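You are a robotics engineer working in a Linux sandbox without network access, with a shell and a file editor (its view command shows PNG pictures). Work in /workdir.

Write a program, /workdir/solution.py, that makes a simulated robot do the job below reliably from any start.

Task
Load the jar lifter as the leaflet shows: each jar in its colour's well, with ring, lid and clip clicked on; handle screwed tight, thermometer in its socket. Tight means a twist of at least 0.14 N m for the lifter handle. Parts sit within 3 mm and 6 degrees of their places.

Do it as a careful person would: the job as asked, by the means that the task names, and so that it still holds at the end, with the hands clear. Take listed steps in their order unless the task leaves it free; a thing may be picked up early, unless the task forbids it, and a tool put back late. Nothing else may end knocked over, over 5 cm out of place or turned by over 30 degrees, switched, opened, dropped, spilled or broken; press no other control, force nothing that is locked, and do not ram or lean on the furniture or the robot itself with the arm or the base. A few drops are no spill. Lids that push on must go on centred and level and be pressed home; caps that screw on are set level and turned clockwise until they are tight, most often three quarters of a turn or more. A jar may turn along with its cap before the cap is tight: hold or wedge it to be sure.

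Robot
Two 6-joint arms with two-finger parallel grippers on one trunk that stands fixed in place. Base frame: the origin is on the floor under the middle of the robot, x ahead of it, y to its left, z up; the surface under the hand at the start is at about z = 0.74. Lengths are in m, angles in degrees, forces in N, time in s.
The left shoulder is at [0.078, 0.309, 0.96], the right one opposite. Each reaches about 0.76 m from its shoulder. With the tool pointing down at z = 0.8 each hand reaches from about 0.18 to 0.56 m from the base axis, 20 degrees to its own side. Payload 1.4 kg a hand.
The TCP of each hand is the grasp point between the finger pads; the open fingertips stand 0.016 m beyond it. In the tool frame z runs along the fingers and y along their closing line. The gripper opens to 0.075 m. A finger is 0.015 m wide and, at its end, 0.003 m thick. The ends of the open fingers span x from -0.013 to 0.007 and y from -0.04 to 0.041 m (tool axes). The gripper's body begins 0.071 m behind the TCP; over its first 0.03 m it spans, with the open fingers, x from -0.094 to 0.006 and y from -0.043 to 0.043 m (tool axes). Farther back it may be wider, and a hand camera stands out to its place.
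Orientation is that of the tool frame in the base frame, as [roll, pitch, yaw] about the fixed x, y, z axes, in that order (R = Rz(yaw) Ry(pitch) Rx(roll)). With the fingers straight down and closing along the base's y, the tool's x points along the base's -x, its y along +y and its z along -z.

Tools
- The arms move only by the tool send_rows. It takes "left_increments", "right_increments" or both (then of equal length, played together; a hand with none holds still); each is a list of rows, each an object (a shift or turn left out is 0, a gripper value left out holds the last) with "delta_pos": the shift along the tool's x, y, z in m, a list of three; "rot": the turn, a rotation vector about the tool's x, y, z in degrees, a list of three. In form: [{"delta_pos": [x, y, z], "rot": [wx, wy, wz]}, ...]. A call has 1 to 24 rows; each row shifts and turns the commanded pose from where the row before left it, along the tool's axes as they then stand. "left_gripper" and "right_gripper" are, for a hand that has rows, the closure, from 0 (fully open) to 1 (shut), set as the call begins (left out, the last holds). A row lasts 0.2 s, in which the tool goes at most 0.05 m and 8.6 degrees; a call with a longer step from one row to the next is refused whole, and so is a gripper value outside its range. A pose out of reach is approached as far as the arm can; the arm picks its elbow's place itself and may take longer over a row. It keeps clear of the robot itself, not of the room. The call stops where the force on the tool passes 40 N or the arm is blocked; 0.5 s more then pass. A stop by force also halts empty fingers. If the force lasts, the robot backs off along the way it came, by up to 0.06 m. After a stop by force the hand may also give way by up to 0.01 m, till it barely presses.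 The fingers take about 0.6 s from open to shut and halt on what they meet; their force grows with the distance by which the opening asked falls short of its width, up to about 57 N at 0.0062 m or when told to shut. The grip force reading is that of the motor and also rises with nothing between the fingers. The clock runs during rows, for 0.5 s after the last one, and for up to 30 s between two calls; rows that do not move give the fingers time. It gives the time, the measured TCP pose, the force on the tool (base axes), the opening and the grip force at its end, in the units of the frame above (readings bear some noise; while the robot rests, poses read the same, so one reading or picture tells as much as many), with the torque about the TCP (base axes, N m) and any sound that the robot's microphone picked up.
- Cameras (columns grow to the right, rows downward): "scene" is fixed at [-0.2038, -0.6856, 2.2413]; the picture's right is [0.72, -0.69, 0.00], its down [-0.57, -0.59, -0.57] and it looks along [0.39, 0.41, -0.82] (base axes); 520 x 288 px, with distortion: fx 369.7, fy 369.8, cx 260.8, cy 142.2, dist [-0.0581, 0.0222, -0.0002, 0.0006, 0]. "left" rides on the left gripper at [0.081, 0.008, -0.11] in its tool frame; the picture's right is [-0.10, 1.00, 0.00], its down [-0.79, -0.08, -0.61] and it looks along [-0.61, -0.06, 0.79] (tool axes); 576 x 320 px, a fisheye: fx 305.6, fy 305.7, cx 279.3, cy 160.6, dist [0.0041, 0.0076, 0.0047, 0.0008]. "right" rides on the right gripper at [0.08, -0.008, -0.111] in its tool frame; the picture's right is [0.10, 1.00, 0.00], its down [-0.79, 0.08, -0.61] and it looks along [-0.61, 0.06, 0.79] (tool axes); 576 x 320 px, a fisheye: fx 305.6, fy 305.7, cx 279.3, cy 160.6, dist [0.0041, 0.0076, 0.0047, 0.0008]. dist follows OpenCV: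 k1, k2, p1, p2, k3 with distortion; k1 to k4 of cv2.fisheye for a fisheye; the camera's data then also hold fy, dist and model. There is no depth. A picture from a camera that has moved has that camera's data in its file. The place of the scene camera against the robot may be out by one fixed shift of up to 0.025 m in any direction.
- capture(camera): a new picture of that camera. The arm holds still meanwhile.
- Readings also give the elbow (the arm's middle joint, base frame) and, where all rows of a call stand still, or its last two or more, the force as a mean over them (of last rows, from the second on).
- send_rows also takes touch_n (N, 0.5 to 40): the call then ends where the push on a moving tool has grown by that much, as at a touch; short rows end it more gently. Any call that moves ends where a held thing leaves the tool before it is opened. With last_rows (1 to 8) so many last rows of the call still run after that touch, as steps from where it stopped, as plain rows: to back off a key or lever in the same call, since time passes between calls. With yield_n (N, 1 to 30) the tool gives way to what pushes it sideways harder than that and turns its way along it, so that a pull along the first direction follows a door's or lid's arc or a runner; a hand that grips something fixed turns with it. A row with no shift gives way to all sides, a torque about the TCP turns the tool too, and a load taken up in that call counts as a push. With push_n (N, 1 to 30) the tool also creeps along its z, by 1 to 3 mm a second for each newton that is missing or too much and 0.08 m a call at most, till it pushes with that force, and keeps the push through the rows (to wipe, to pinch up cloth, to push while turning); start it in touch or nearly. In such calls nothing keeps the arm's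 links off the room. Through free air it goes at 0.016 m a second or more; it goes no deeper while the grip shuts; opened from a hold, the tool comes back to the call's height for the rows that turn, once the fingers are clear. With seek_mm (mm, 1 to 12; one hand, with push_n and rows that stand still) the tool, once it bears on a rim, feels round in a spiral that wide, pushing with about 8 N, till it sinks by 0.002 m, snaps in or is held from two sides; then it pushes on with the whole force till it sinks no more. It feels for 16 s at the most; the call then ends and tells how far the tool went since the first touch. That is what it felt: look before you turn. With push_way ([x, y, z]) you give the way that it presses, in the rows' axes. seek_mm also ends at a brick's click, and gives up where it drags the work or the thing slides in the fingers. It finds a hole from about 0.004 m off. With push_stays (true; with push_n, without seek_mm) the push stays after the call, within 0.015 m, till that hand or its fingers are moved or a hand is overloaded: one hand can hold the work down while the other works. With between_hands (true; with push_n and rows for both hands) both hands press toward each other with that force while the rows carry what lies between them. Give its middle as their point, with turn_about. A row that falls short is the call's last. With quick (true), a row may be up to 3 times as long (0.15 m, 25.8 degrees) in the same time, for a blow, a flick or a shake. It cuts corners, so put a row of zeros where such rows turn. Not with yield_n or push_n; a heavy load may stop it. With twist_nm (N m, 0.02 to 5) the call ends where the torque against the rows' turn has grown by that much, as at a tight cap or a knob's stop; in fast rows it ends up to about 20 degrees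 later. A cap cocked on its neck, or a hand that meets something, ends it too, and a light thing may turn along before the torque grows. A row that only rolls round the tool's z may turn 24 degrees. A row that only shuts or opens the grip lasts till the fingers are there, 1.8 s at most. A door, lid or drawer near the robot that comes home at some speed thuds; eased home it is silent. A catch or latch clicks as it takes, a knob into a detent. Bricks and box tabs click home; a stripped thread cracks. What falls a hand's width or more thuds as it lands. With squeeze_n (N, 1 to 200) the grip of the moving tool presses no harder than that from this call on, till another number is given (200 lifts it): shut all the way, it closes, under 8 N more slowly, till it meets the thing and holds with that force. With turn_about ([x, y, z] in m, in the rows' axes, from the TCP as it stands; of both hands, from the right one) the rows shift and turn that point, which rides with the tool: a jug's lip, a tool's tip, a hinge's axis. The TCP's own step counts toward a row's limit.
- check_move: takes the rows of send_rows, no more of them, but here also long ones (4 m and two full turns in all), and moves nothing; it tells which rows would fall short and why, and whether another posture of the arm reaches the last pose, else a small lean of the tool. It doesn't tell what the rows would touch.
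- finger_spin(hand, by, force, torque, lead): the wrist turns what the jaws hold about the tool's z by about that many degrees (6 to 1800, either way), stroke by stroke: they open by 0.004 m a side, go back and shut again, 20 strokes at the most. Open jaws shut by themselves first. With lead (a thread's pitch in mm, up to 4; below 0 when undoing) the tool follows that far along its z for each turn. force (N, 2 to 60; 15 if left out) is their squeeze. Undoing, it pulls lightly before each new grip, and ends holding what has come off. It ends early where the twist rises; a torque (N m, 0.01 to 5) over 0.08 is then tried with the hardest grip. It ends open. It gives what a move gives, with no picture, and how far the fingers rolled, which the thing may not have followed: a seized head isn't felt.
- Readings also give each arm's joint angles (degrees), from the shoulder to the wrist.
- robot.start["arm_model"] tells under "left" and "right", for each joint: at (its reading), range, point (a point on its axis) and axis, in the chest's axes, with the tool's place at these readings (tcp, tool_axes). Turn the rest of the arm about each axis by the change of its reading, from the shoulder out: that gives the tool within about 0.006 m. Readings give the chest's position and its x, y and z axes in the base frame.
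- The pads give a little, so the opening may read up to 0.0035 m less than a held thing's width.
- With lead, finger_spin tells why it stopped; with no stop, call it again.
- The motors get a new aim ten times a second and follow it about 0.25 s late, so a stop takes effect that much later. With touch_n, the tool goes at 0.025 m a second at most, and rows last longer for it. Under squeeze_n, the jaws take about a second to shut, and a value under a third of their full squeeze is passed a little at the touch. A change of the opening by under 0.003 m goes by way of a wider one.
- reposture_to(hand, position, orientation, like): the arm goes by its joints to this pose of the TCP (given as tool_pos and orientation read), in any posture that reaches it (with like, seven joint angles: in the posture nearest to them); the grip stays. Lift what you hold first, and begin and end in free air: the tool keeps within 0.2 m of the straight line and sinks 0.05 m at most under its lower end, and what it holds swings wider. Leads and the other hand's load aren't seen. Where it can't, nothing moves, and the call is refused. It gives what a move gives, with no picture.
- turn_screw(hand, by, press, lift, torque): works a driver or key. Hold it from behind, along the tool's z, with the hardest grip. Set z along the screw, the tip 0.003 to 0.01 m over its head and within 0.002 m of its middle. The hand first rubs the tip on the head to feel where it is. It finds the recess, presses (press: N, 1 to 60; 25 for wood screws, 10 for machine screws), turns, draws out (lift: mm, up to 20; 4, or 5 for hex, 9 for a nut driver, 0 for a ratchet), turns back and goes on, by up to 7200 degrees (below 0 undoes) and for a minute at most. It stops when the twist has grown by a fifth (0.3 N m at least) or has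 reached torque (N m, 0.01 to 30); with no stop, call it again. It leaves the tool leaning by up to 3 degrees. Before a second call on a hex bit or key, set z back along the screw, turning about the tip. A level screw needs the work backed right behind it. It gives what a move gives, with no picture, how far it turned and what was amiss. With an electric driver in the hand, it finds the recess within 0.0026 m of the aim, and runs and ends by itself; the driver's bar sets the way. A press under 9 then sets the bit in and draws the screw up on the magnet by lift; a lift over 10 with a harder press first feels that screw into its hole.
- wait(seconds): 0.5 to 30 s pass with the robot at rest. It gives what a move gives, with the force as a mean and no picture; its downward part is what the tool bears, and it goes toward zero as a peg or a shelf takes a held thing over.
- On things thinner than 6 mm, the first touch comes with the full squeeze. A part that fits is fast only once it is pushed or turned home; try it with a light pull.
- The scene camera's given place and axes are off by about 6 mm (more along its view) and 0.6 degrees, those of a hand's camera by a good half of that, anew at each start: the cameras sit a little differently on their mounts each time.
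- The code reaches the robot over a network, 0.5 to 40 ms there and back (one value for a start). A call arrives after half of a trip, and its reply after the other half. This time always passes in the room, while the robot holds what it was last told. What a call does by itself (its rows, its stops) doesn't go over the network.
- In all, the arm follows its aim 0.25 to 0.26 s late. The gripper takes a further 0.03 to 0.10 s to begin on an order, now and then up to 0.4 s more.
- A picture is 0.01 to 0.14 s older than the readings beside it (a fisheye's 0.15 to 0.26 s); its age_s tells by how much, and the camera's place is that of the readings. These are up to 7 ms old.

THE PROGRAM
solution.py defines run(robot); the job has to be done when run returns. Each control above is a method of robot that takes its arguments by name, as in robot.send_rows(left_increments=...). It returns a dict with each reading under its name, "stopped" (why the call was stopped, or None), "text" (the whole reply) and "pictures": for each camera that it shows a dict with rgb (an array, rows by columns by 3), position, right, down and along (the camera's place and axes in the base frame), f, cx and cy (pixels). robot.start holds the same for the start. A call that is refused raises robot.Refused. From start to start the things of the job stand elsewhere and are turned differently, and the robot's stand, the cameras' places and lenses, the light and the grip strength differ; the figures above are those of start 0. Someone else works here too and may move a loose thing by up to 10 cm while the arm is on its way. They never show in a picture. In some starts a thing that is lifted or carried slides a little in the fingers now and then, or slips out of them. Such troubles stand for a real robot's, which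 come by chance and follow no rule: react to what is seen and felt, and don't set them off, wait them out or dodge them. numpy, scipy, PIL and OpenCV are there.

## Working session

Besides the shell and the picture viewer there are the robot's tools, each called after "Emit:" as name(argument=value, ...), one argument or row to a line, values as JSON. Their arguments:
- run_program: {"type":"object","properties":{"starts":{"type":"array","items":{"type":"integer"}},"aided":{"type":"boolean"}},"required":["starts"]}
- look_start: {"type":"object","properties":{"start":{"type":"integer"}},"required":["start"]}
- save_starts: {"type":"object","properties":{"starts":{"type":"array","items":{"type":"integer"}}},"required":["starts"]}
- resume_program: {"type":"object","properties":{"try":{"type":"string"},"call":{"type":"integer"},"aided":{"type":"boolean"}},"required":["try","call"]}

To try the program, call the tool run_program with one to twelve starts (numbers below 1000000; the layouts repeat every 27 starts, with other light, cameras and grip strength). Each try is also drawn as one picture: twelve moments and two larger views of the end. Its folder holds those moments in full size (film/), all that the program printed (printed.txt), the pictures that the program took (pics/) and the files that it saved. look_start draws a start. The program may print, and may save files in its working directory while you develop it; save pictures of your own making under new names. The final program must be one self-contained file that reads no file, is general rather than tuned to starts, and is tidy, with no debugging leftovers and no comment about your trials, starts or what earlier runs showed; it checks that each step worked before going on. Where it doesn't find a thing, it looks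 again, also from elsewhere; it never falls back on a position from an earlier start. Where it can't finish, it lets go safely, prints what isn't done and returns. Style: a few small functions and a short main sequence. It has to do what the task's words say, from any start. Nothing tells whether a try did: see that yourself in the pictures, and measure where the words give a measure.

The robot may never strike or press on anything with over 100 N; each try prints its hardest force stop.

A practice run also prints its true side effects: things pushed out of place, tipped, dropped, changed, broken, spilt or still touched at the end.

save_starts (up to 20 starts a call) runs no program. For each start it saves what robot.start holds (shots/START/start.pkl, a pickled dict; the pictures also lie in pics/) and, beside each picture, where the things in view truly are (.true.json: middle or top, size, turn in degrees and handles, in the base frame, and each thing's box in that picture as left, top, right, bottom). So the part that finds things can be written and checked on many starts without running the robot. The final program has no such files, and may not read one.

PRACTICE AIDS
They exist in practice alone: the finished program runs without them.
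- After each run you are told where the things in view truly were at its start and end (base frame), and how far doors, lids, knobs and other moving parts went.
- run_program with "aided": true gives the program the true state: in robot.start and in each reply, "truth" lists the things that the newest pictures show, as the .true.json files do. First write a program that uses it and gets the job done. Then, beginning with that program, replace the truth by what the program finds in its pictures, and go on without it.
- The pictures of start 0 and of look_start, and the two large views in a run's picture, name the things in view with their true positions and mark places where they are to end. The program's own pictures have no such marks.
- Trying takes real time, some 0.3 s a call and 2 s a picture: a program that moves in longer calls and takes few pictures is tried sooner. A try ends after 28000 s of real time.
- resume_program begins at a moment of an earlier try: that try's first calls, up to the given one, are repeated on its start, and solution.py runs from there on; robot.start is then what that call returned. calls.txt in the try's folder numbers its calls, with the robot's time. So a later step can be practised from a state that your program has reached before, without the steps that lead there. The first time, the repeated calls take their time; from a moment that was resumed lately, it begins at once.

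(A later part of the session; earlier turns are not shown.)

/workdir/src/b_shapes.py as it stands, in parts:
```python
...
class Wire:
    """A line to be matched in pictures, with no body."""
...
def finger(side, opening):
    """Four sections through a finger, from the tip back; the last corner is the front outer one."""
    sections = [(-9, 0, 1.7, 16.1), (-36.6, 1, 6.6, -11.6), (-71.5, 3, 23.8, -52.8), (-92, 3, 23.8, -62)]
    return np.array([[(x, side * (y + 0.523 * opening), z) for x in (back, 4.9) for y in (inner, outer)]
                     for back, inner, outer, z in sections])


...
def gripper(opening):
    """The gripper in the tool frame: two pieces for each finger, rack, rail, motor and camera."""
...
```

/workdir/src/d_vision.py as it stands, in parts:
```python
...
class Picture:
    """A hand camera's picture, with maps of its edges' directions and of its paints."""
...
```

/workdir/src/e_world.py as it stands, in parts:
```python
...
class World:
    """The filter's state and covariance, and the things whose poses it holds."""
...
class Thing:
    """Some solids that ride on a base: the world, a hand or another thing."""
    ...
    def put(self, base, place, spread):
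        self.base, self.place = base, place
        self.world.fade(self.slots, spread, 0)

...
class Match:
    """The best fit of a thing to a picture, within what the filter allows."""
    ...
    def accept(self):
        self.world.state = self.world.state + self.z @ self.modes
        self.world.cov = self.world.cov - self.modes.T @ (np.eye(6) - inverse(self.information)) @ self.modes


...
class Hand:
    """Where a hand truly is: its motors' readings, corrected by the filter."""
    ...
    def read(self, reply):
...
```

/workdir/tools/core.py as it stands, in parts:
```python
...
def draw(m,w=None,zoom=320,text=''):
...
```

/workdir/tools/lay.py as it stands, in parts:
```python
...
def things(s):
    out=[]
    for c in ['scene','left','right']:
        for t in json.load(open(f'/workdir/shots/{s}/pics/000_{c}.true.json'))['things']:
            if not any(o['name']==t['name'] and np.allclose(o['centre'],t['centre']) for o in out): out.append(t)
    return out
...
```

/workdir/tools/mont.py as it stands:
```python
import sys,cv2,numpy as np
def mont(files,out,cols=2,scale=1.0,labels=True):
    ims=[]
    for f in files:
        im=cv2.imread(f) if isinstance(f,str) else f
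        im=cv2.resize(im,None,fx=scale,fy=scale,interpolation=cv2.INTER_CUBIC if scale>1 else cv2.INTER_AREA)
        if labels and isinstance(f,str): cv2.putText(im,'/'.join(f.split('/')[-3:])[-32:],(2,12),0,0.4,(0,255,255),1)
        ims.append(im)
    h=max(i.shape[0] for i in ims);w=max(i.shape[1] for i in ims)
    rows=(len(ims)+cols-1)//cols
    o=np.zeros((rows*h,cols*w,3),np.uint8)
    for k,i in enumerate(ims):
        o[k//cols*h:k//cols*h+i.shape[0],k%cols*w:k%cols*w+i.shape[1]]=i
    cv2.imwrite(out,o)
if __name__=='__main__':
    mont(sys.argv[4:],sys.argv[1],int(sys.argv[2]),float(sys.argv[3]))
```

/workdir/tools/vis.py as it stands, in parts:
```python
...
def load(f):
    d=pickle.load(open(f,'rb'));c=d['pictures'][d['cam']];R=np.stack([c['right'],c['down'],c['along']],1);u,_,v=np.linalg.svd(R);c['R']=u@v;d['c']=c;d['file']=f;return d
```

```bash
cd /workdir && cat src/c_models.py src/d_vision.py src/e_world.py
```

```text
WELLS = {"green": (0, 62), "orange": (53.7, -31), "purple": (-53.7, -31)}
FRUITS = {"gooseberry": "green", "apricot": "orange", "plum": "purple"}
SOCKET = (0, -78)
SHAPES = {
    "lifter": [Tube("steel", 98.3, 4, 12), Tube("steel", 9, 12, 42, 3.9, SOCKET), Tube("steel", 8.5, 12, 25.2),
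               Tube("steel", 2.7, 25.2, 35.2), *(Tube(paint, 34.1, 12, 27.7, 29, at) for paint, at in WELLS.items())],
    "ring": [Tube("red", 28, 0, 4, 22.5)],
    "lid": [Tube("gold", 24, 0, 15), Tube("gold", 26.3, 0, 12.2)],
    "clip": [box("black", (-10.2, 10.2), (-7.5, 7.5), (26.4, 37.7)), box("steel", (-31.6, 31.6), (-9, 9), (26, 26.4)),
             box("steel", (31.2, 31.6), (-9, 9), (0, 26)), box("steel", (-31.6, -31.2), (-9, 9), (0, 26))],
    "handle": [Tube("black", 15.8, 124, 145), Tube("steel", 6.8, 0, 124, 3.3)],
    "thermometer": [Tube("steel", 18.9, 113.5, 126), Tube("steel", 3, 1, 113.5)],
    "block": [box("brown", (-65, 65), (-35, 35), (0, 38))],
    "board": [box("brown", (-125, 125), (-36, 36), (0, 8)), *(Tube("brown", 20.5, 8, 24, 0, (x, 0)) for x in (-86, 0, 86))],
    **{fruit: [Tube("glass", 28, 0, 70.6), Tube("glass", 21.5, 70.6, 81), Tube(fruit, 18.6, 73, 82.5)] for fruit in FRUITS},
}


# ------------------------------------------------------------------------------------- pictures


def blurred(image, sigma):
    return cv2.GaussianBlur(image, (0, 0), sigma)


def lookup(image, pixels):
    u, v = np.moveaxis((pixels + 0.5).astype(np.int32), -1, 0)
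    return image[v.clip(0, image.shape[0] - 1), u.clip(0, image.shape[1] - 1)]


class Picture:
    """A hand camera's picture, with maps of its edges' directions and of its paints."""

    def __init__(self, data, hand):
        self.data, self.hand, self.camera = data, hand, hand.camera(hand.world.state)
        self.rgb = blurred(data["rgb"].astype(np.float32), 0.6)
        self.inside = np.pad(np.ones(np.subtract(self.rgb.shape[:2], 8), bool), 4)
        cover = np.zeros(self.inside.shape, np.uint8)
        for solid in gripper(round(hand.opening))[:6]:
            outline = self.project(moved(inverse(self.camera) @ hand.pose(), solid.lines[:, :3]))
            cv2.fillConvexPoly(cover, cv2.convexHull(outline.round().astype(np.int32)), 1)
        self.free = self.inside & (cv2.dilate(cover, np.ones((7, 7), np.uint8)) == 0)
        red, green, blue = np.moveaxis(np.log(self.rgb + 10), -1, 0)
        self.tint = np.dstack([red - green, green - blue, (red + green + blue) / 3])
        dx, dy = (cv2.Sobel(self.tint * np.float32([1.5, 1, 1]), -1, *d) / 8 for d in ((1, 0), (0, 1)))
        strength = np.sum(dx * dx + dy * dy, 2, keepdims=True) + 0.05**2
        self.grain = np.dstack([np.sum(dy * dy - dx * dx, 2), -2 * np.sum(dx * dy, 2)]) / strength
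        self.paints = {}

    def project(self, points):
        """Pixels of points that are given in the camera's frame."""
        lens, off = self.data, size(points[..., :2]) + 1e-9
        a = np.minimum(np.arctan2(off, points[..., 2]), 1.4)
        scale = a * np.polyval([*lens["dist"][::-1], 1], a * a) / off
        return points[..., :2] * scale[..., None] * [lens["f"], lens["fy"]] + [lens["cx"], lens["cy"]]

    def paint(self, name):
        """How well each pixel fits a paint, from 0 to 1."""
        if name not in self.paints:
            low, high = np.float32(PAINTS[name]).T
            miss = np.maximum(low - self.tint, self.tint - high).clip(0) / np.float32([0.05, 0.06, 0.2])
            self.paints[name] = np.exp(-np.sum(miss**2, 2)) * self.free
        return self.paints[name]

    def edges_near(self, pixels, normals, reach):
        """How far along each normal the likeliest edge lies, and whether there is one."""
        steps = np.arange(-reach - 0.75, reach + 0.8, 0.25)
        grid = (pixels[:, None] + normals[:, None] * steps[:, None]).astype(np.float32)
        colours = cv2.remap(self.rgb, grid[..., 0], grid[..., 1], cv2.INTER_CUBIC)
        slope, steps = size(colours[:, 4:] - colours[:, :-4]), steps[3:-3]
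        before, here, after = slope[:, :-2], slope[:, 1:-1], slope[:, 2:]
        peaks = here * (here >= np.maximum(before, after)) * np.exp(-(steps / reach) ** 2)
        best = np.arange(len(pixels)), peaks.argmax(1)
        fine = (before - after)[best] / np.minimum((before - 2 * here + after)[best], -1e-6) / 8
        return steps[best[1]] + fine.clip(-0.2, 0.2), peaks[best] > 3


# Ranges of log(red / green), log(green / blue) and log(brightness).
PAINTS = {
    "green": [(-0.6, -0.1), (0.4, 2), (0, 9)], "orange": [(0.35, 0.8), (0.6, 2), (0, 9)],
    "purple": [(0.1, 1), (-1, -0.12), (0, 9)], "steel": [(-0.08, 0.08), (-0.12, 0.1), (4.2, 9)],
    "black": [(-0.08, 0.1), (-0.15, 0.1), (0, 4.3)], "red": [(0.6, 2), (0, 0.6), (0, 9)],
    "gold": [(0, 0.25), (0.3, 2), (4.5, 9)], "brown": [(0.3, 0.6), (0.2, 0.6), (0, 4.2)],
    "gooseberry": [(-0.4, -0.03), (0.15, 2), (0, 9)], "apricot": [(0.45, 0.9), (0.5, 2), (0, 9)],
    "plum": [(0.05, 1), (-1, -0.05), (0, 9)], "glass": [(-9, 9), (-9, 9), (0, 9)],
}


# ---------------------------------------------------------------------------------------- world


class World:
    """The filter's state and covariance, and the things whose poses it holds."""

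    def __init__(self):
        self.state, self.cov, self.things = np.zeros(0), np.zeros((0, 0)), []

    def claim(self, spread):
        """Add states with these standard deviations, and return their indices."""
        count = len(spread)
        self.state, self.cov = np.pad(self.state, (0, count)), np.pad(self.cov, (0, count))
        slots = np.arange(len(self.state))[-count:]
        self.fade(slots, spread, 0)
        return slots

    def fade(self, slots, spread, keep=1.0):
        """Keep a share of what is known about some states, and add fresh doubt."""
        scale = np.ones(len(self.state))
        scale[slots] = keep
        self.state, self.cov = self.state * scale, self.cov * np.outer(scale, scale)
        self.cov[slots, slots] += np.square(spread)

    def pose(self, state=None):
        return np.eye(4)

    def unhidden(self, points, eye, things):
        depth = np.zeros(len(points))
        for thing in things:
            local = moved(inverse(thing.pose()), np.vstack([points, eye]))
            depth += sum(s.passed(local[:-1], local[-1]) for s in thing.solids if s.paint != "glass")
        return depth < 0.5


class Thing:
    """Some solids that ride on a base: the world, a hand or another thing."""

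    def __init__(self, world, kind, solids=None):
        self.world, self.kind, self.solids = world, kind, solids or SHAPES[kind]
        self.slots, self.base, self.place = world.claim([0.01] * 6), world, np.eye(4)

    def put(self, base, place, spread):
        self.base, self.place = base, place
        self.world.fade(self.slots, spread, 0)

    def pose(self, state=None):
        state = self.world.state if state is None else state
        return self.base.pose(state) @ nudged(self.place, state[..., self.slots])


class Match:
    """The best fit of a thing to a picture, within what the filter allows."""

    def __init__(self, picture, thing):
        self.picture, self.thing, self.world = picture, thing, thing.world
        self.mask = picture.inside if thing.kind == "fingers" else picture.free
        self.edge = self.colour = self.seen = 0.0
        self.z = np.zeros(6)
        root = np.linalg.cholesky(self.world.cov + 1e-9 * np.eye(len(self.world.cov)))
        doubt = step_between(self.relative(self.world.state), self.relative(self.world.state + root.T / 100))
        self.modes = np.linalg.svd(doubt, full_matrices=False)[0].T @ root.T
        if self.outline(loosely=True):
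            self.search()
            if all(self.outline() and self.refine(reach) for reach in (3, 2)):
                self.rate()

    def relative(self, state):
        return inverse(self.picture.hand.camera(state)) @ self.thing.pose(state)

    def pixels(self, points):
        """Where points of the thing show, and how that changes with the six modes of doubt."""
        z = self.z + np.eye(7, 6, -1) / 100
        pixels = self.picture.project(moved(self.relative(self.world.state + z @ self.modes), points))
        return pixels[0], (pixels[1:] - pixels[0]) * 100

    def outline(self, loosely=False):
        """Choose the edge and skin points that can be seen; False if they are too few."""
        thing, mask = self.thing, self.picture.inside if loosely else self.mask
        eye = spot(inverse(self.relative(self.world.state + self.z @ self.modes)))

        def bare(points, things):
            return self.world.unhidden(moved(thing.pose(), points), moved(thing.pose(), eye)[0], things)

        others = [t for t in self.world.things if t is not thing]
        lines = np.vstack([s.edges(eye) for s in thing.solids])
        lines = lines[bare(lines[:, :3], [thing])]
        shown = bare(lines[:, :3], others) & lookup(self.mask, self.pixels(lines[:, :3])[0])
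        self.points, self.seen = lines[shown, :3], shown.mean()
        along = self.pixels(self.points + lines[shown, 3:] / 10)[0] - self.pixels(self.points)[0]
        du, dv = (along / (size(along)[:, None] + 1e-9)).T
        self.normals, self.grain = np.stack([dv, -du], 1), np.stack([du * du - dv * dv, 2 * du * dv], 1)
        self.skins = {}
        for paint in {s.paint for s in thing.solids} - {"glass"}:
            skin = np.vstack([s.skin for s in thing.solids if s.paint == paint])
            skin = skin[bare(skin, others + [thing]) & lookup(self.picture.free, self.pixels(skin)[0])]
            if len(skin) > 3:
                self.skins[paint] = skin[::1 + len(skin) // 40]
        return len(self.points) >= 12

    def search(self):
        """Try many poses against ever sharper maps of edges and paints."""
        rng, few = np.random.default_rng(0), slice(None, None, 1 + len(self.points) // 150)
        best, width = np.zeros((1, 6)), 1.3 * np.eye(6)
        for sigma in (6, 3, 1.5, 0.8):
            start, slopes = self.pixels(self.points[few])
            axes, spread, _ = np.linalg.svd(slopes.reshape(6, -1) / np.sqrt(len(start)), full_matrices=False)
            if spread[0] < 1.5 * sigma and sigma > 1:
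                continue
            z = best[rng.integers(len(best), size=1500)] + rng.normal(size=(1500, 6)) @ width
            grain = blurred(self.picture.grain * self.mask[..., None], sigma)
            score = np.sum(lookup(grain, start + np.tensordot(z - self.z, slopes, 1)) * self.grain[few], 2).mean(1)
            for paint, skin in self.skins.items():
                start, slopes = self.pixels(skin)
                fits = lookup(blurred(self.picture.paint(paint), sigma), start + np.tensordot(z - self.z, slopes, 1))
                score += 0.6 * fits.mean(1) / len(self.skins)
            best = z[np.argsort(0.004 * np.sum(z * z, 1) - score)[:15]]
            self.z, width = best[0], (axes * np.minimum(0.7, 0.8 * sigma / (spread + 1e-9))).T

    def refine(self, reach):
        start = self.pixels(self.points)[0]
        offset, found = self.picture.edges_near(start, self.normals, reach)
        goal = start + self.normals * offset[:, None]
        self.trust = found * (np.sum(lookup(self.picture.grain, goal) * self.grain, 1) / 0.4).clip(0, 1)
        for _ in range(4):
            pixels, slopes = self.pixels(self.points)
            self.miss, rows = np.sum((goal - pixels) * self.normals, 1), np.sum(slopes * self.normals, 2)
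            weight = self.trust / (1 + (4 * self.miss / reach) ** 2) / (0.3 + len(goal) / 150)
            self.information = (rows * weight) @ rows.T + np.eye(6)
            self.z = self.z + np.linalg.solve(self.information, rows @ (weight * self.miss) - self.z)
        return True

    def rate(self):
        self.edge = np.mean(self.trust * np.exp(-self.miss**2 / 2))
        fits = [lookup(self.picture.paint(p), self.pixels(skin)[0]).mean() for p, skin in self.skins.items()]
        self.colour = np.mean(fits or 0)

    def accept(self):
        self.world.state = self.world.state + self.z @ self.modes
        self.world.cov = self.world.cov - self.modes.T @ (np.eye(6) - inverse(self.information)) @ self.modes


PLAY = np.array([0.1, 0.08, 0.08, 0.12, 0.12, 0.12])
BACKLASH = np.array([0.17, 0, 0, 0.1, 0.1, 0.05])
STIFFNESS = np.radians([80, 80, 80, 10, 10, 10])  # N m per degree


class Hand:
    """Where a hand truly is: its motors' readings, corrected by the filter."""

    def __init__(self, world, side):
        self.world, self.side, self.joints, self.aim = world, side, np.zeros(6), None
        self.offset, self.sag = world.claim([0.8, 0.8, 1, 2, 2, 2]), world.claim([0.01, 0.1, 0.2, 0.4, 0.4, 0.01])
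        self.foot, self.mount = world.claim([10, 3, 3, 0.3, 0.8, 0.01]), world.claim([3, 2, 3.5, 0.3, 0.3, 0.3])
        self.play = world.claim(PLAY)
        self.sign = np.sign(SHOULDER[side][1])
        self.lens = shift(80.3, 7.9 * self.sign, -110.8) @ turn("z", 90 + 5.6 * self.sign) @ turn("x", -37.74)

    def pose(self, state=None):
        x = self.world.state if state is None else state
        joints = self.joints + self.lash + x[..., self.offset] + x[..., self.sag] * self.load + x[..., self.play]
        foot = shift(*SHOULDER[self.side])
        return nudged(foot, x[..., self.foot]) @ inverse(foot) @ frames(self.side, joints)[6]

    def camera(self, state):
        return self.pose(state) @ nudged(self.lens, state[..., self.mount])

    def read(self, reply):
        tool = shift(*np.multiply(reply[self.side + "_tool_pos"], 1000) - [0, 0, TABLE])
        tool[:3, :3] = Rotation.from_euler("xyz", reply[self.side + "_orientation"], degrees=True).as_matrix()
        joints = joints_for(self.side, tool)
        keep = np.exp(-np.abs(joints - self.joints) / 3)
        self.world.fade(self.play, PLAY * np.sqrt(1 - keep**2), keep)
        self.joints, self.opening = joints, reply[self.side + "_opening"] * 1000
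        self.aim = joints if self.aim is None or reply["stopped"] else self.aim
        self.load = weight_torques(frames(self.side, joints))
        self.lash = BACKLASH * np.tanh((self.load - STIFFNESS * (self.aim - joints)) / np.repeat([0.2, 0.05], 3))
```

```bash
cd /workdir && cat exp/e8.py && cat tools/core.py tools/mock.py tools/t1.py
```

```text
import pickle
np.set_printoptions(precision=2,suppress=True,linewidth=200)
HY=np.array([.25,.9,.45,.55,.5,.35])
def send(robot,h,path,**kw):
    Q=[h.aim]
    for q in path:
        st=step_between(*frames(h.side,np.array([Q[-1],q]))[6]);n=int(max(size(st[:3])/35,size(st[3:])/6))+1;Q+=list(np.linspace(Q[-1],q,n+1)[1:])
    P=frames(h.side,np.array(Q))[6];st=step_between(np.eye(4),inverse(P[:-1])@P[1:])
    rows=[{'delta_pos':(s[:3]/1000).tolist(),'rot':s[3:].tolist()} for s in st]
    for i in range(0,len(rows),24): r=robot.send_rows(**{h.side+'_increments':rows[i:i+24]},**kw)
    h.aim=path[-1];h.read(r)
def run(robot):
    w=World();log=[];rng=np.random.default_rng(0)
    for s in SHOULDER:
        h=Hand(w,s);h.read(robot.start);q0=joints_for(s,shift(540,300*h.sign,200)@turn('y',-30)@DOWN);send(robot,h,[q0]);S=np.array([1,1,-1,-1,1,1])*HY
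        for m in range(3):
            for k in range(16):
                a=q0+S+max(0,k-5)*0.07
                send(robot,h,[[a-3*S,a-3*S,a,a],[a-3*S,a-3*S,*np.linspace(a-S,a,5),a],[a-3.5*S,a]][m]);log.append((s,m,k,h.joints-q0))
    pickle.dump(log,open('data.pkl','wb'))
import glob,sys,os,pickle,time
os.environ['OMP_NUM_THREADS']=os.environ['OPENBLAS_NUM_THREADS']='1'
sys.path.insert(0,'/workdir/tools')
from mont import mont
for _f in sorted(glob.glob('/workdir/src/[a-y]_*.py')): exec(compile(open(_f).read(),_f,'exec'))
cv2.setNumThreads(1)
np.set_printoptions(precision=2,suppress=True,linewidth=200)
KIND={'jar lifter':'lifter','bottled plum jar':'plum','bottled apricot jar':'apricot','bottled gooseberry jar':'gooseberry','rubber ring':'ring','bottling lid':'lid','spring clip':'clip','lifter handle':'handle','bottling thermometer':'thermometer','ring board':'board','drilled block':'block'}
def true_pose(t):
    c=np.array(t['centre'])*1000-[0,0,TABLE];k=KIND[t['name']]
    return shift(*c)@turn('z',t['yaw'])@turn('x',t['tilt'] if k in('handle','thermometer') else 0)@shift(z=-t['size'][2]*500)
def draw(m,w=None,zoom=320,text=''):
    px=m.pixels(m.points)[0]
    if len(px)==0: return np.zeros((zoom,zoom,3),'u1')
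    c=(px.min(0)+px.max(0))/2;w=w or max(np.ptp(px,axis=0).max()*1.15+10,40);s=zoom/w
    im=cv2.warpAffine(m.picture.data['rgb'][...,::-1].copy(),np.array([[-s,0,zoom/2+s*c[0]],[0,-s,zoom/2+s*c[1]]]),(zoom,zoom),flags=cv2.INTER_CUBIC)
    g=m.trust*np.exp(-m.miss**2/2) if hasattr(m,'miss') and len(m.miss)==len(px) else np.zeros(len(px))
    for p,k in zip(px,g): cv2.circle(im,tuple(np.round((zoom/2-s*(p-c))*16).astype(int)),14,(0,255,0) if k>.5 else (255,0,0),-1,cv2.LINE_AA,4)
    cv2.putText(im,'%s e%.2f c%.2f s%.2f z%.1f'%(text,m.edge,m.colour,m.seen,size(m.z)),(2,12),0,0.42,(0,255,255),1)
    return im
# kinematic stand-in for the robot: catches crashes and refused rows before a real run
import sys,pickle,runpy,numpy as np,os
from scipy.spatial.transform import Rotation as Ro
class Mock:
    class Refused(Exception): pass
    def __init__(s,n):
        sys.path.insert(0,'/workdir/tools');from lay import things
        s.start=pickle.load(open(f'/workdir/shots/{n}/start.pkl','rb'));s.start['truth']=things(n);s.r=dict(s.start);s.n=0
    def send_rows(s,**kw):
        s.r=dict(s.r);s.n+=1
        for h in('left','right'):
            rows=kw.get(h+'_increments')
            if rows is None: continue
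            assert 1<=len(rows)<=24
            p=np.array(s.r[h+'_tool_pos']);R=Ro.from_euler('xyz',s.r[h+'_orientation'],degrees=True)
            for r in rows:
                d,w=r.get('delta_pos',[0]*3),r.get('rot',[0]*3);assert np.linalg.norm(d)<=.05 and np.linalg.norm(w)<=8.6,r
                p=p+R.apply(d);R=R*Ro.from_rotvec(w,degrees=True)
            s.r[h+'_tool_pos']=list(p);s.r[h+'_orientation']=list(R.as_euler('xyz',degrees=True));s.r['time']+=.5+.2*len(rows)
            if h+'_gripper' in kw: assert 0<=kw[h+'_gripper']<=1;s.r[h+'_opening']=.075*(1-kw[h+'_gripper'])
        return s.r
    def capture(s,camera): s.n+=1;return s.start
if __name__=='__main__':
    m=Mock(int(sys.argv[1]));os.makedirs('/tmp/mock',exist_ok=True);os.chdir('/tmp/mock');runpy.run_path('/workdir/solution.py')['run'](m);print('mock ok',m.n,m.r['time'])
from core import *
def play(run,each):
    D=[pickle.load(open(f,'rb')) for f in sorted(glob.glob(run+'/snap*.pkl'))]
    D.sort(key=lambda d:d['tag']!='lifter')
    w=World();H={s:Hand(w,s) for s in SHOULDER};TT=[]
    for d in D:
        for t in d['truth']:
            if t['name'] in KIND and not any(o['name']==t['name'] and np.allclose(o['centre'],t['centre'],atol=0.005) for o in TT): TT.append(t)
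    for t in sorted(TT,key=lambda t:t['name']!='jar lifter'):
        th=Thing(w,KIND[t['name']]);rod=th.kind in('handle','thermometer');th.truth=true_pose(t);th.put(w,th.truth,[.4,.4,.1,.05,.05,.4] if not rod else [1,1,1,.5,.5,.5]);w.things.append(th)
    F=Thing(w,'fingers',gripper(75)[:4]);nf={s:0 for s in H}
    for d in D:
        h=H[d['cam']];h.read(d['last']);pic=Picture(d['pictures'][d['cam']],h)
        if nf[h.side]<3:
            F.solids=gripper(h.opening)[:4];F.put(h,np.eye(4),[.01]*6);m=Match(pic,F);each(m,d);m.accept();nf[h.side]+=1;pic=Picture(d['pictures'][d['cam']],h)
        for th in w.things:
            if size(spot(th.pose())-spot(pic.camera))>(430 if th.kind!='lifter' else 500): continue
            m=Match(pic,th)
            if m.seen>0.4:
                each(m,d)
                if m.edge>0.5 and th.kind in('lifter','ring'): m.accept()
    return w,H
if __name__=='__main__':
    import collections
    ims=collections.defaultdict(list);sc=collections.defaultdict(list)
    def each(m,d): ims[m.thing.kind].append((size(spot(m.thing.pose())-spot(m.picture.camera))-100*m.seen,draw(m)));sc[m.thing.kind].append((m.edge,m.colour,size(m.z)))
    for run in sys.argv[1:]:
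        t=time.time();w,H=play(run,each);print(run,time.time()-t)
        for h in H.values(): print(w.state[h.offset],w.state[h.sag],w.state[h.mount])
    for k,v in sc.items(): print(k,len(v),np.percentile(v,[0,10,50,90,100],axis=0).T)
    mont([i[1] for k in ims for i in sorted(ims[k],key=lambda i:i[0])[:3]][:36],'view/a.png',6)
```

View /workdir/start0/pics/000_scene.png

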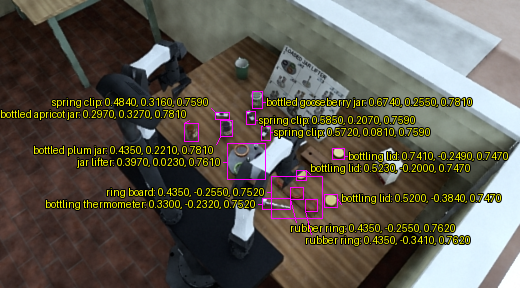

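View /workdir/view/lay_a.png

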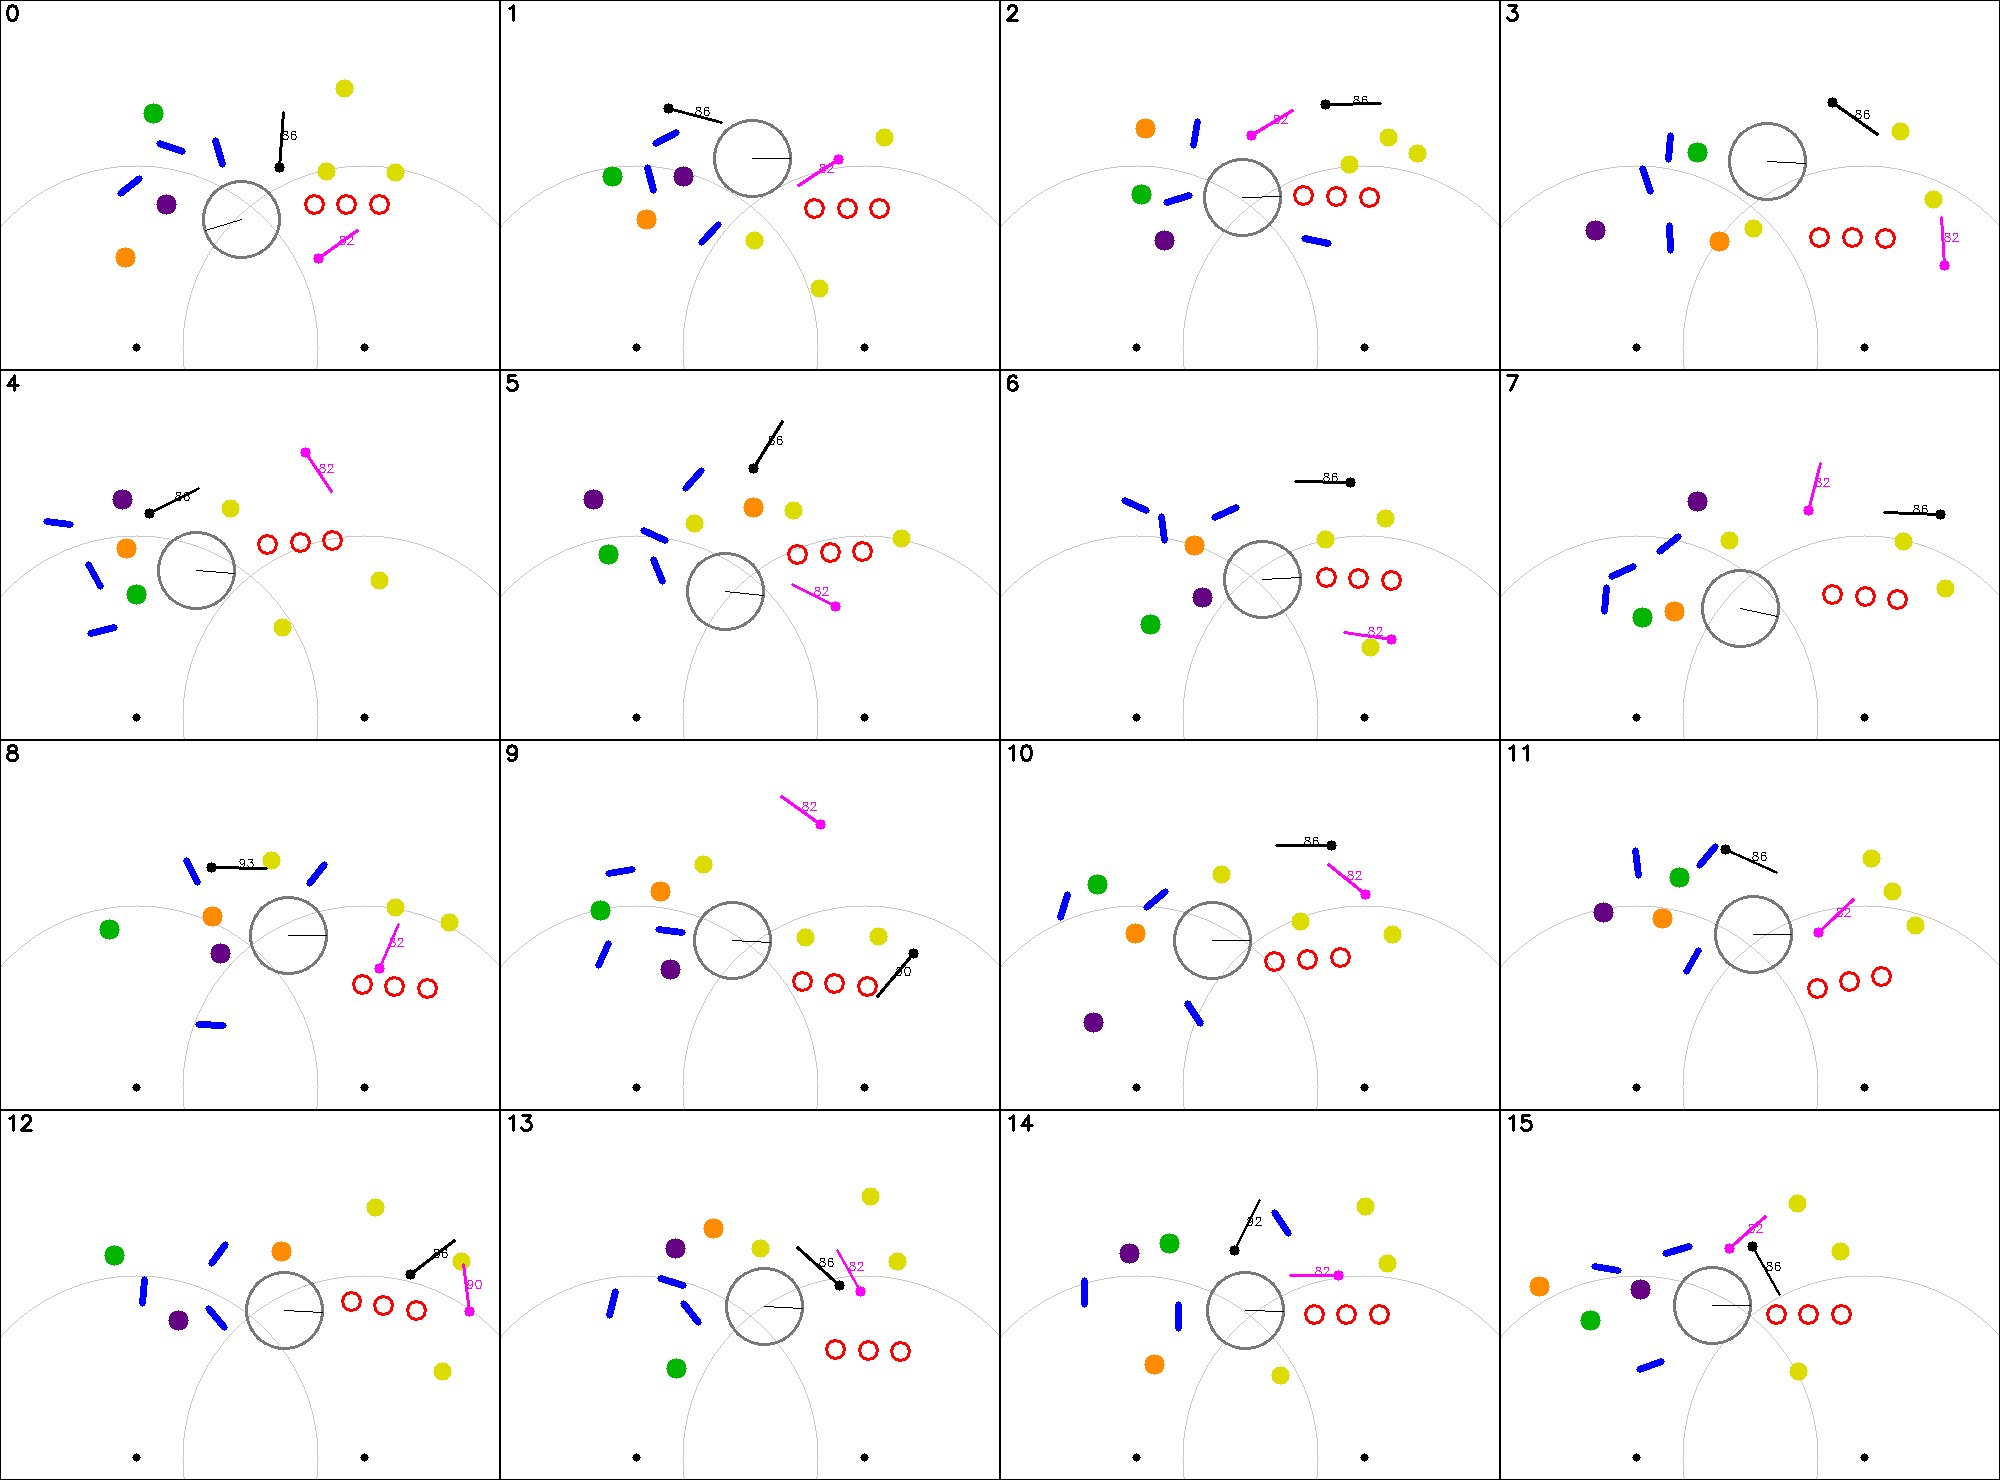

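View /workdir/view/lay_b.png

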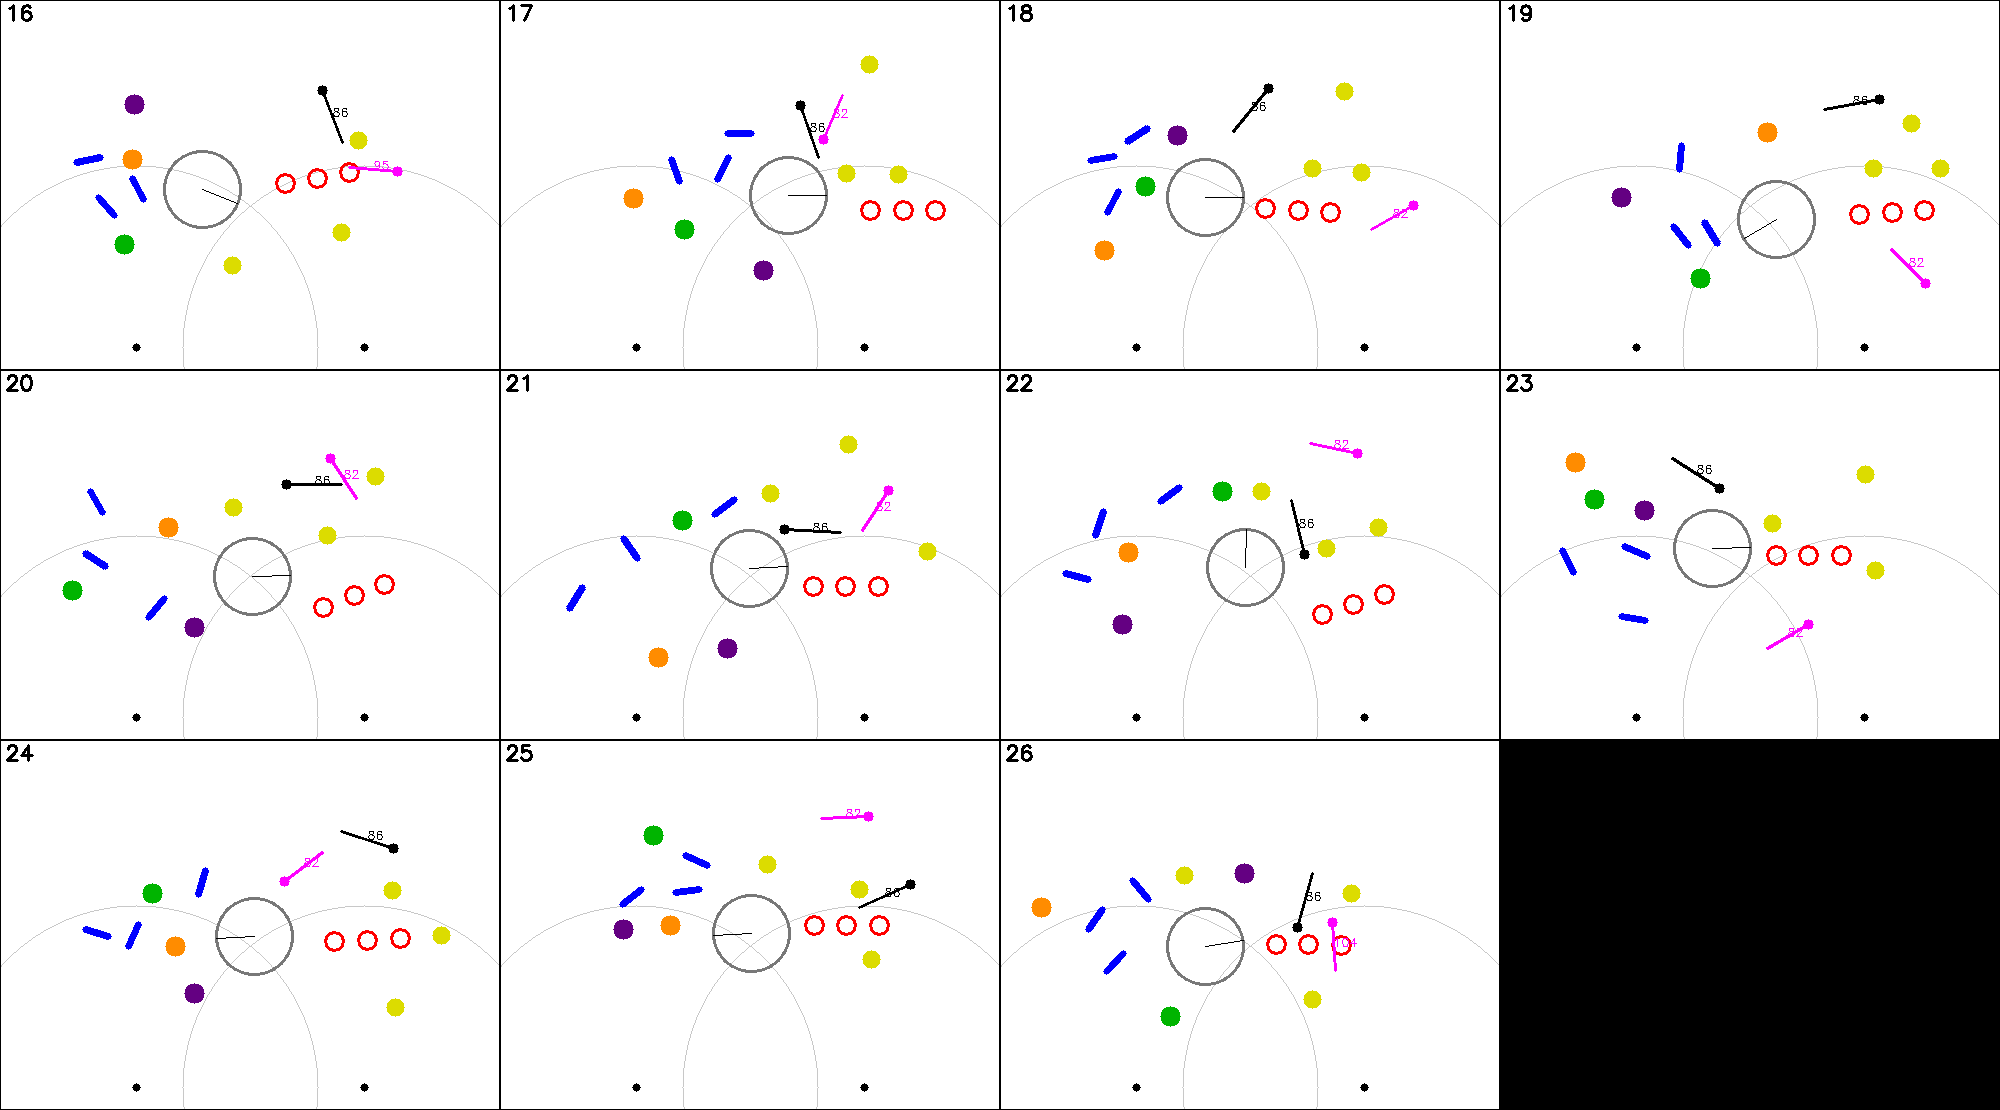

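```bash
cd /workdir && cat tools/lay.py tools/t13.py && python3 -c "
import sys;sys.path.insert(0,'tools')
from lay import things
for t in things(7): print(t)
"
```

```text
import json,numpy as np
def things(s):
    out=[]
    for c in ['scene','left','right']:
        for t in json.load(open(f'/workdir/shots/{s}/pics/000_{c}.true.json'))['things']:
            if not any(o['name']==t['name'] and np.allclose(o['centre'],t['centre']) for o in out): out.append(t)
    return out
if __name__=='__main__':
    import collections
    for s in range(40):
        T=things(s)
        print(s,len(T),[(t['centre'],t['yaw']) for t in T if t['name']=='jar lifter'],[(t['centre'],t['yaw']) for t in T if t['name']=='ring board'])
    sz=collections.defaultdict(set)
    for s in range(40):
        for t in things(s): sz[t['name']].add((tuple(t['size']),t['tilt'],tuple(t['foot_top_z']),tuple(k for k in t if k not in 'name centre size yaw tilt foot_top_z box'.split())))
    for k,v in sz.items(): print(k,v)
from dims import *
K=pickle.load(open('view/mounts.pkl','rb'));E=[];ims=[]
for (run,s),mk in K.items():
    D=pickle.load(open(run,'rb'))[0] if run.endswith('pkl') else [pickle.load(open(f,'rb')) for f in sorted(glob.glob(run+'/snap*.pkl'))]
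    w=World();h=Hand(w,s);F=Thing(w,'fingers',gripper(75)[:4])
    for i,d in enumerate([d for d in D if d['cam']==s][2:8]):
        h.read(d['last']);pic=Picture(d['pictures'][s],h);F.solids=gripper(h.opening)[:4];F.put(h,np.eye(4),[.01]*6);m=Match(pic,F)
        if len(ims)<2 and i in(0,5): ims.append(draw(m,zoom=800))
        m.accept()
    E.append(w.state[h.mount]-mk)
E=np.array(E);print(E.mean(0),E.std(0));mont(ims,'view/a.png',2)
{'name': 'jar lifter', 'centre': [0.346, 0.025, 0.761], 'size': [0.2, 0.2, 0.042], 'yaw': -102.0, 'tilt': 0, 'foot_top_z': [0.74, 0.782], 'box': [225, 134, 256, 154]}
{'name': 'bottled plum jar', 'centre': [0.628, 0.139, 0.781], 'size': [0.056, 0.056, 0.083], 'yaw': 142.0, 'tilt': 0, 'foot_top_z': [0.74, 0.823], 'box': [271, 115, 279, 130]}
{'name': 'rubber ring', 'centre': [0.383, -0.217, 0.762], 'size': [0.056, 0.056, 0.004], 'yaw': -94.0, 'tilt': 0, 'foot_top_z': [0.76, 0.764], 'box': [253, 161, 262, 168]}
{'name': 'bottling lid', 'centre': [0.523, -0.403, 0.747], 'size': [0.053, 0.053, 0.015], 'yaw': -167.0, 'tilt': 0, 'foot_top_z': [0.74, 0.755], 'box': [287, 178, 296, 185]}
{'name': 'bottled apricot jar', 'centre': [0.337, 0.199, 0.781], 'size': [0.056, 0.056, 0.083], 'yaw': -91.0, 'tilt': 0, 'foot_top_z': [0.74, 0.823], 'box': [227, 119, 236, 132]}
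{'name': 'rubber ring', 'centre': [0.377, -0.303, 0.762], 'size': [0.056, 0.056, 0.004], 'yaw': -94.0, 'tilt': 0, 'foot_top_z': [0.76, 0.764], 'box': [257, 170, 267, 177]}
{'name': 'bottling lid', 'centre': [0.525, 0.054, 0.747], 'size': [0.053, 0.053, 0.015], 'yaw': 135.0, 'tilt': 0, 'foot_top_z': [0.74, 0.755], 'box': [261, 133, 269, 140]}
{'name': 'bottled gooseberry jar', 'centre': [0.322, 0.284, 0.781], 'size': [0.056, 0.056, 0.083], 'yaw': -75.0, 'tilt': 0, 'foot_top_z': [0.74, 0.823], 'box': [222, 112, 230, 126]}
{'name': 'rubber ring', 'centre': [0.37, -0.389, 0.762], 'size': [0.056, 0.056, 0.004], 'yaw': -94.0, 'tilt': 0, 'foot_top_z': [0.76, 0.764], 'box': [261, 180, 271, 187]}
{'name': 'bottling lid', 'centre': [0.399, -0.514, 0.747], 'size': [0.053, 0.053, 0.015], 'yaw': 86.0, 'tilt': 0, 'foot_top_z': [0.74, 0.755], 'box': [273, 195, 284, 203]}
{'name': 'bottling thermometer', 'centre': [0.666, -0.169, 0.752], 'size': [0.038, 0.038, 0.126], 'yaw': -105.0, 'tilt': 82, 'foot_top_z': [0.721, 0.782], 'box': [288, 148, 308, 154]}
{'name': 'spring clip', 'centre': [0.369, 0.381, 0.759], 'size': [0.064, 0.018, 0.038], 'yaw': 176.0, 'tilt': 0, 'foot_top_z': [0.74, 0.778]}
{'name': 'spring clip', 'centre': [0.516, 0.212, 0.759], 'size': [0.064, 0.018, 0.038], 'yaw': 129.0, 'tilt': 0, 'foot_top_z': [0.74, 0.778]}
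{'name': 'spring clip', 'centre': [0.444, 0.335, 0.759], 'size': [0.064, 0.018, 0.038], 'yaw': -66.0, 'tilt': 0, 'foot_top_z': [0.74, 0.778], 'box': [237, 112, 246, 119]}
{'name': 'lifter handle', 'centre': [0.596, -0.428, 0.752], 'size': [0.032, 0.032, 0.146], 'yaw': -2.0, 'tilt': 86, 'foot_top_z': [0.728, 0.776], 'box': [300, 172, 312, 190]}
{'name': 'ring board', 'centre': [0.377, -0.303, 0.752], 'size': [0.25, 0.072, 0.024], 'yaw': -94.0, 'tilt': 0, 'foot_top_z': [0.74, 0.764], 'box': [251, 161, 273, 192]}
```

```bash
cd /workdir && df -h . | tail -1 && du -sh runs && ls runs/012_start*/ | head -20 && cat > tools/t13.py <<'E'
from dims import *
def wires(op):
    return [Wire(np.vstack([f[:1,2],f[:3,3]])) for f in (finger(-1,op),finger(1,op))]
K=pickle.load(open('view/mounts.pkl','rb'));E=[];ims=[]
for mode in (0,1):
  E=[]
  for (run,s),mk in K.items():
    D=pickle.load(open(run,'rb'))[0] if run.endswith('pkl') else [pickle.load(open(f,'rb')) for f in sorted(glob.glob(run+'/snap*.pkl'))]
    w=World();h=Hand(w,s);F=Thing(w,'fingers',gripper(75)[:4]);n=len(ims)
    for i,d in enumerate([d for d in D if d['cam']==s][2:8]):
        h.read(d['last']);pic=Picture(d['pictures'][s],h);F.solids=wires(h.opening) if mode else gripper(h.opening)[:4];F.put(h,np.eye(4),[.01]*6);m=Match(pic,F)
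        if not E and i in(0,5): ims.append(draw(m,zoom=500))
        m.accept()
    E.append(w.state[h.mount]-mk)
  E=np.array(E);print(E.mean(0),E.std(0),np.sqrt(np.diag(w.cov)[h.mount]))
mont(ims,'view/a.png',4)
E
python3 tools/t13.py; python3 - <<'E'
import pickle,glob
d=pickle.load(open(sorted(glob.glob('/workdir/runs/009_start1/snap*.pkl'))[3],'rb'))
print({k:v for k,v in d['last'].items() if k not in('truth','pictures')})
E
ls runs/009_start1 runs/009_start1/pics | head -70 | tr '\n' ' '; head -5 runs/009_start1/calls.txt
```

```text
/dev/vda        252G  2.3G   79G   3% /
589M	runs
calls.txt
data.pkl
film
film.png
pics
printed.txt
solution.py
[-1.13 -0.01  1.54  0.02  0.13  0.05] [0.66 0.43 1.3  0.18 0.12 0.17] [0.2  0.24 0.19 0.08 0.12 0.11]
[-0.65 -0.22  0.6  -0.04  0.14 -0.03] [0.61 0.45 0.79 0.05 0.08 0.16] [0.23 0.27 0.33 0.08 0.1  0.12]
{'stopped': None, 'text': "time: 11.5\nleft_tool_pos: [0.478, 0.0777, 1.0037]\nleft_orientation: [-179.5, 23.2, 164.8]\nleft_force: [-1.0, -0.2, -0.3]\nleft_mean force: [-3.07, 1.14, -1.43]\nleft_torque: [-0.02, 0.0, -0.02]\nleft_opening: 0.0\nleft_finger_force: 41.2\nleft_joint angles: [28.5, 36.6, 0.0, 51.1, 69.5, 94.7, 12.2]\nleft_elbow: [0.2159, 0.2148, 1.1721]\nright_tool_pos: [0.1995, -0.5004, 0.9984]\nright_orientation: [-179.5, 0.0, 125.7]\nright_force: [-0.1, 0.2, -1.5]\nright_mean force: [-0.07, 0.39, -0.55]\nright_torque: [-0.04, 0.01, 0.04]\nright_opening: 0.0749\nright_finger_force: 0.1\nright_joint angles: [-54.8, 3.6, 0.0, 96.8, 79.7, 90.5, -0.4]\nright_elbow: [0.0811, -0.3301, 1.2229]\nleft joints allow a turn about the tool's z of: [130.0, -100.0]\nchest position: [-0.0001, 0.0, 0.9601]\nchest axes: [[1.0, 0.0, 0.0], [0.0, 1.0, 0.0], [0.0, 0.0, 1.0]]", 'time': 11.5, 'left_tool_pos': [0.478, 0.0777, 1.0037],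 'left_orientation': [-179.5, 23.2, 164.8], 'left_force': [-1.0, -0.2, -0.3], 'left_mean force': [-3.07, 1.14, -1.43], 'left_torque': [-0.02, 0.0, -0.02], 'left_opening': 0.0, 'left_finger_force': 41.2, 'left_joint angles': [28.5, 36.6, 0.0, 51.1, 69.5, 94.7, 12.2], 'left_elbow': [0.2159, 0.2148, 1.1721], 'right_tool_pos': [0.1995, -0.5004, 0.9984], 'right_orientation': [-179.5, 0.0, 125.7], 'right_force': [-0.1, 0.2, -1.5], 'right_mean force': [-0.07, 0.39, -0.55], 'right_torque': [-0.04, 0.01, 0.04], 'right_opening': 0.0749, 'right_finger_force': 0.1, 'right_joint angles': [-54.8, 3.6, 0.0, 96.8, 79.7, 90.5, -0.4], 'right_elbow': [0.0811, -0.3301, 1.2229], "left joints allow a turn about the tool's z of": [130.0, -100.0], 'chest position': [-0.0001, 0.0, 0.9601], 'chest axes': [[1.0, 0.0, 0.0], [0.0, 1.0, 0.0], [0.0, 0.0, 1.0]]}
runs/009_start1: calls.txt film film.png pics printed.txt snap000.pkl snap001.pkl snap002.pkl snap003.pkl snap004.pkl snap005.pkl snap006.pkl snap007.pkl snap008.pkl snap009.pkl snap010.pkl snap011.pkl snap012.pkl snap013.pkl snap014.pkl snap015.pkl snap016.pkl snap017.pkl snap018.pkl snap019.pkl snap020.pkl snap021.pkl snap022.pkl snap023.pkl snap024.pkl snap025.pkl snap026.pkl snap027.pkl snap028.pkl snap029.pkl snap030.pkl snap031.pkl snap032.pkl snap033.pkl snap034.pkl snap035.pkl snap036.pkl snap037.pkl snap038.pkl snap039.pkl snap040.pkl snap041.pkl snap042.pkl solution.py  runs/009_start1/pics: 000_left.json 000_left.png 000_right.json 000_right.png 000_scene.json 000_scene.png 005_left.json 005_left.png 007_left.json 007_left.png 009_left.json 009_left.png 012_left.json 012_left.png 014_left.json 014_left.png 016_left.json 016_left.png 1 2.0 s send_rows
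2 3.9 s send_rows
3 5.8 s send_rows
4 5.8 s capture
5 7.8 s send_rows
```

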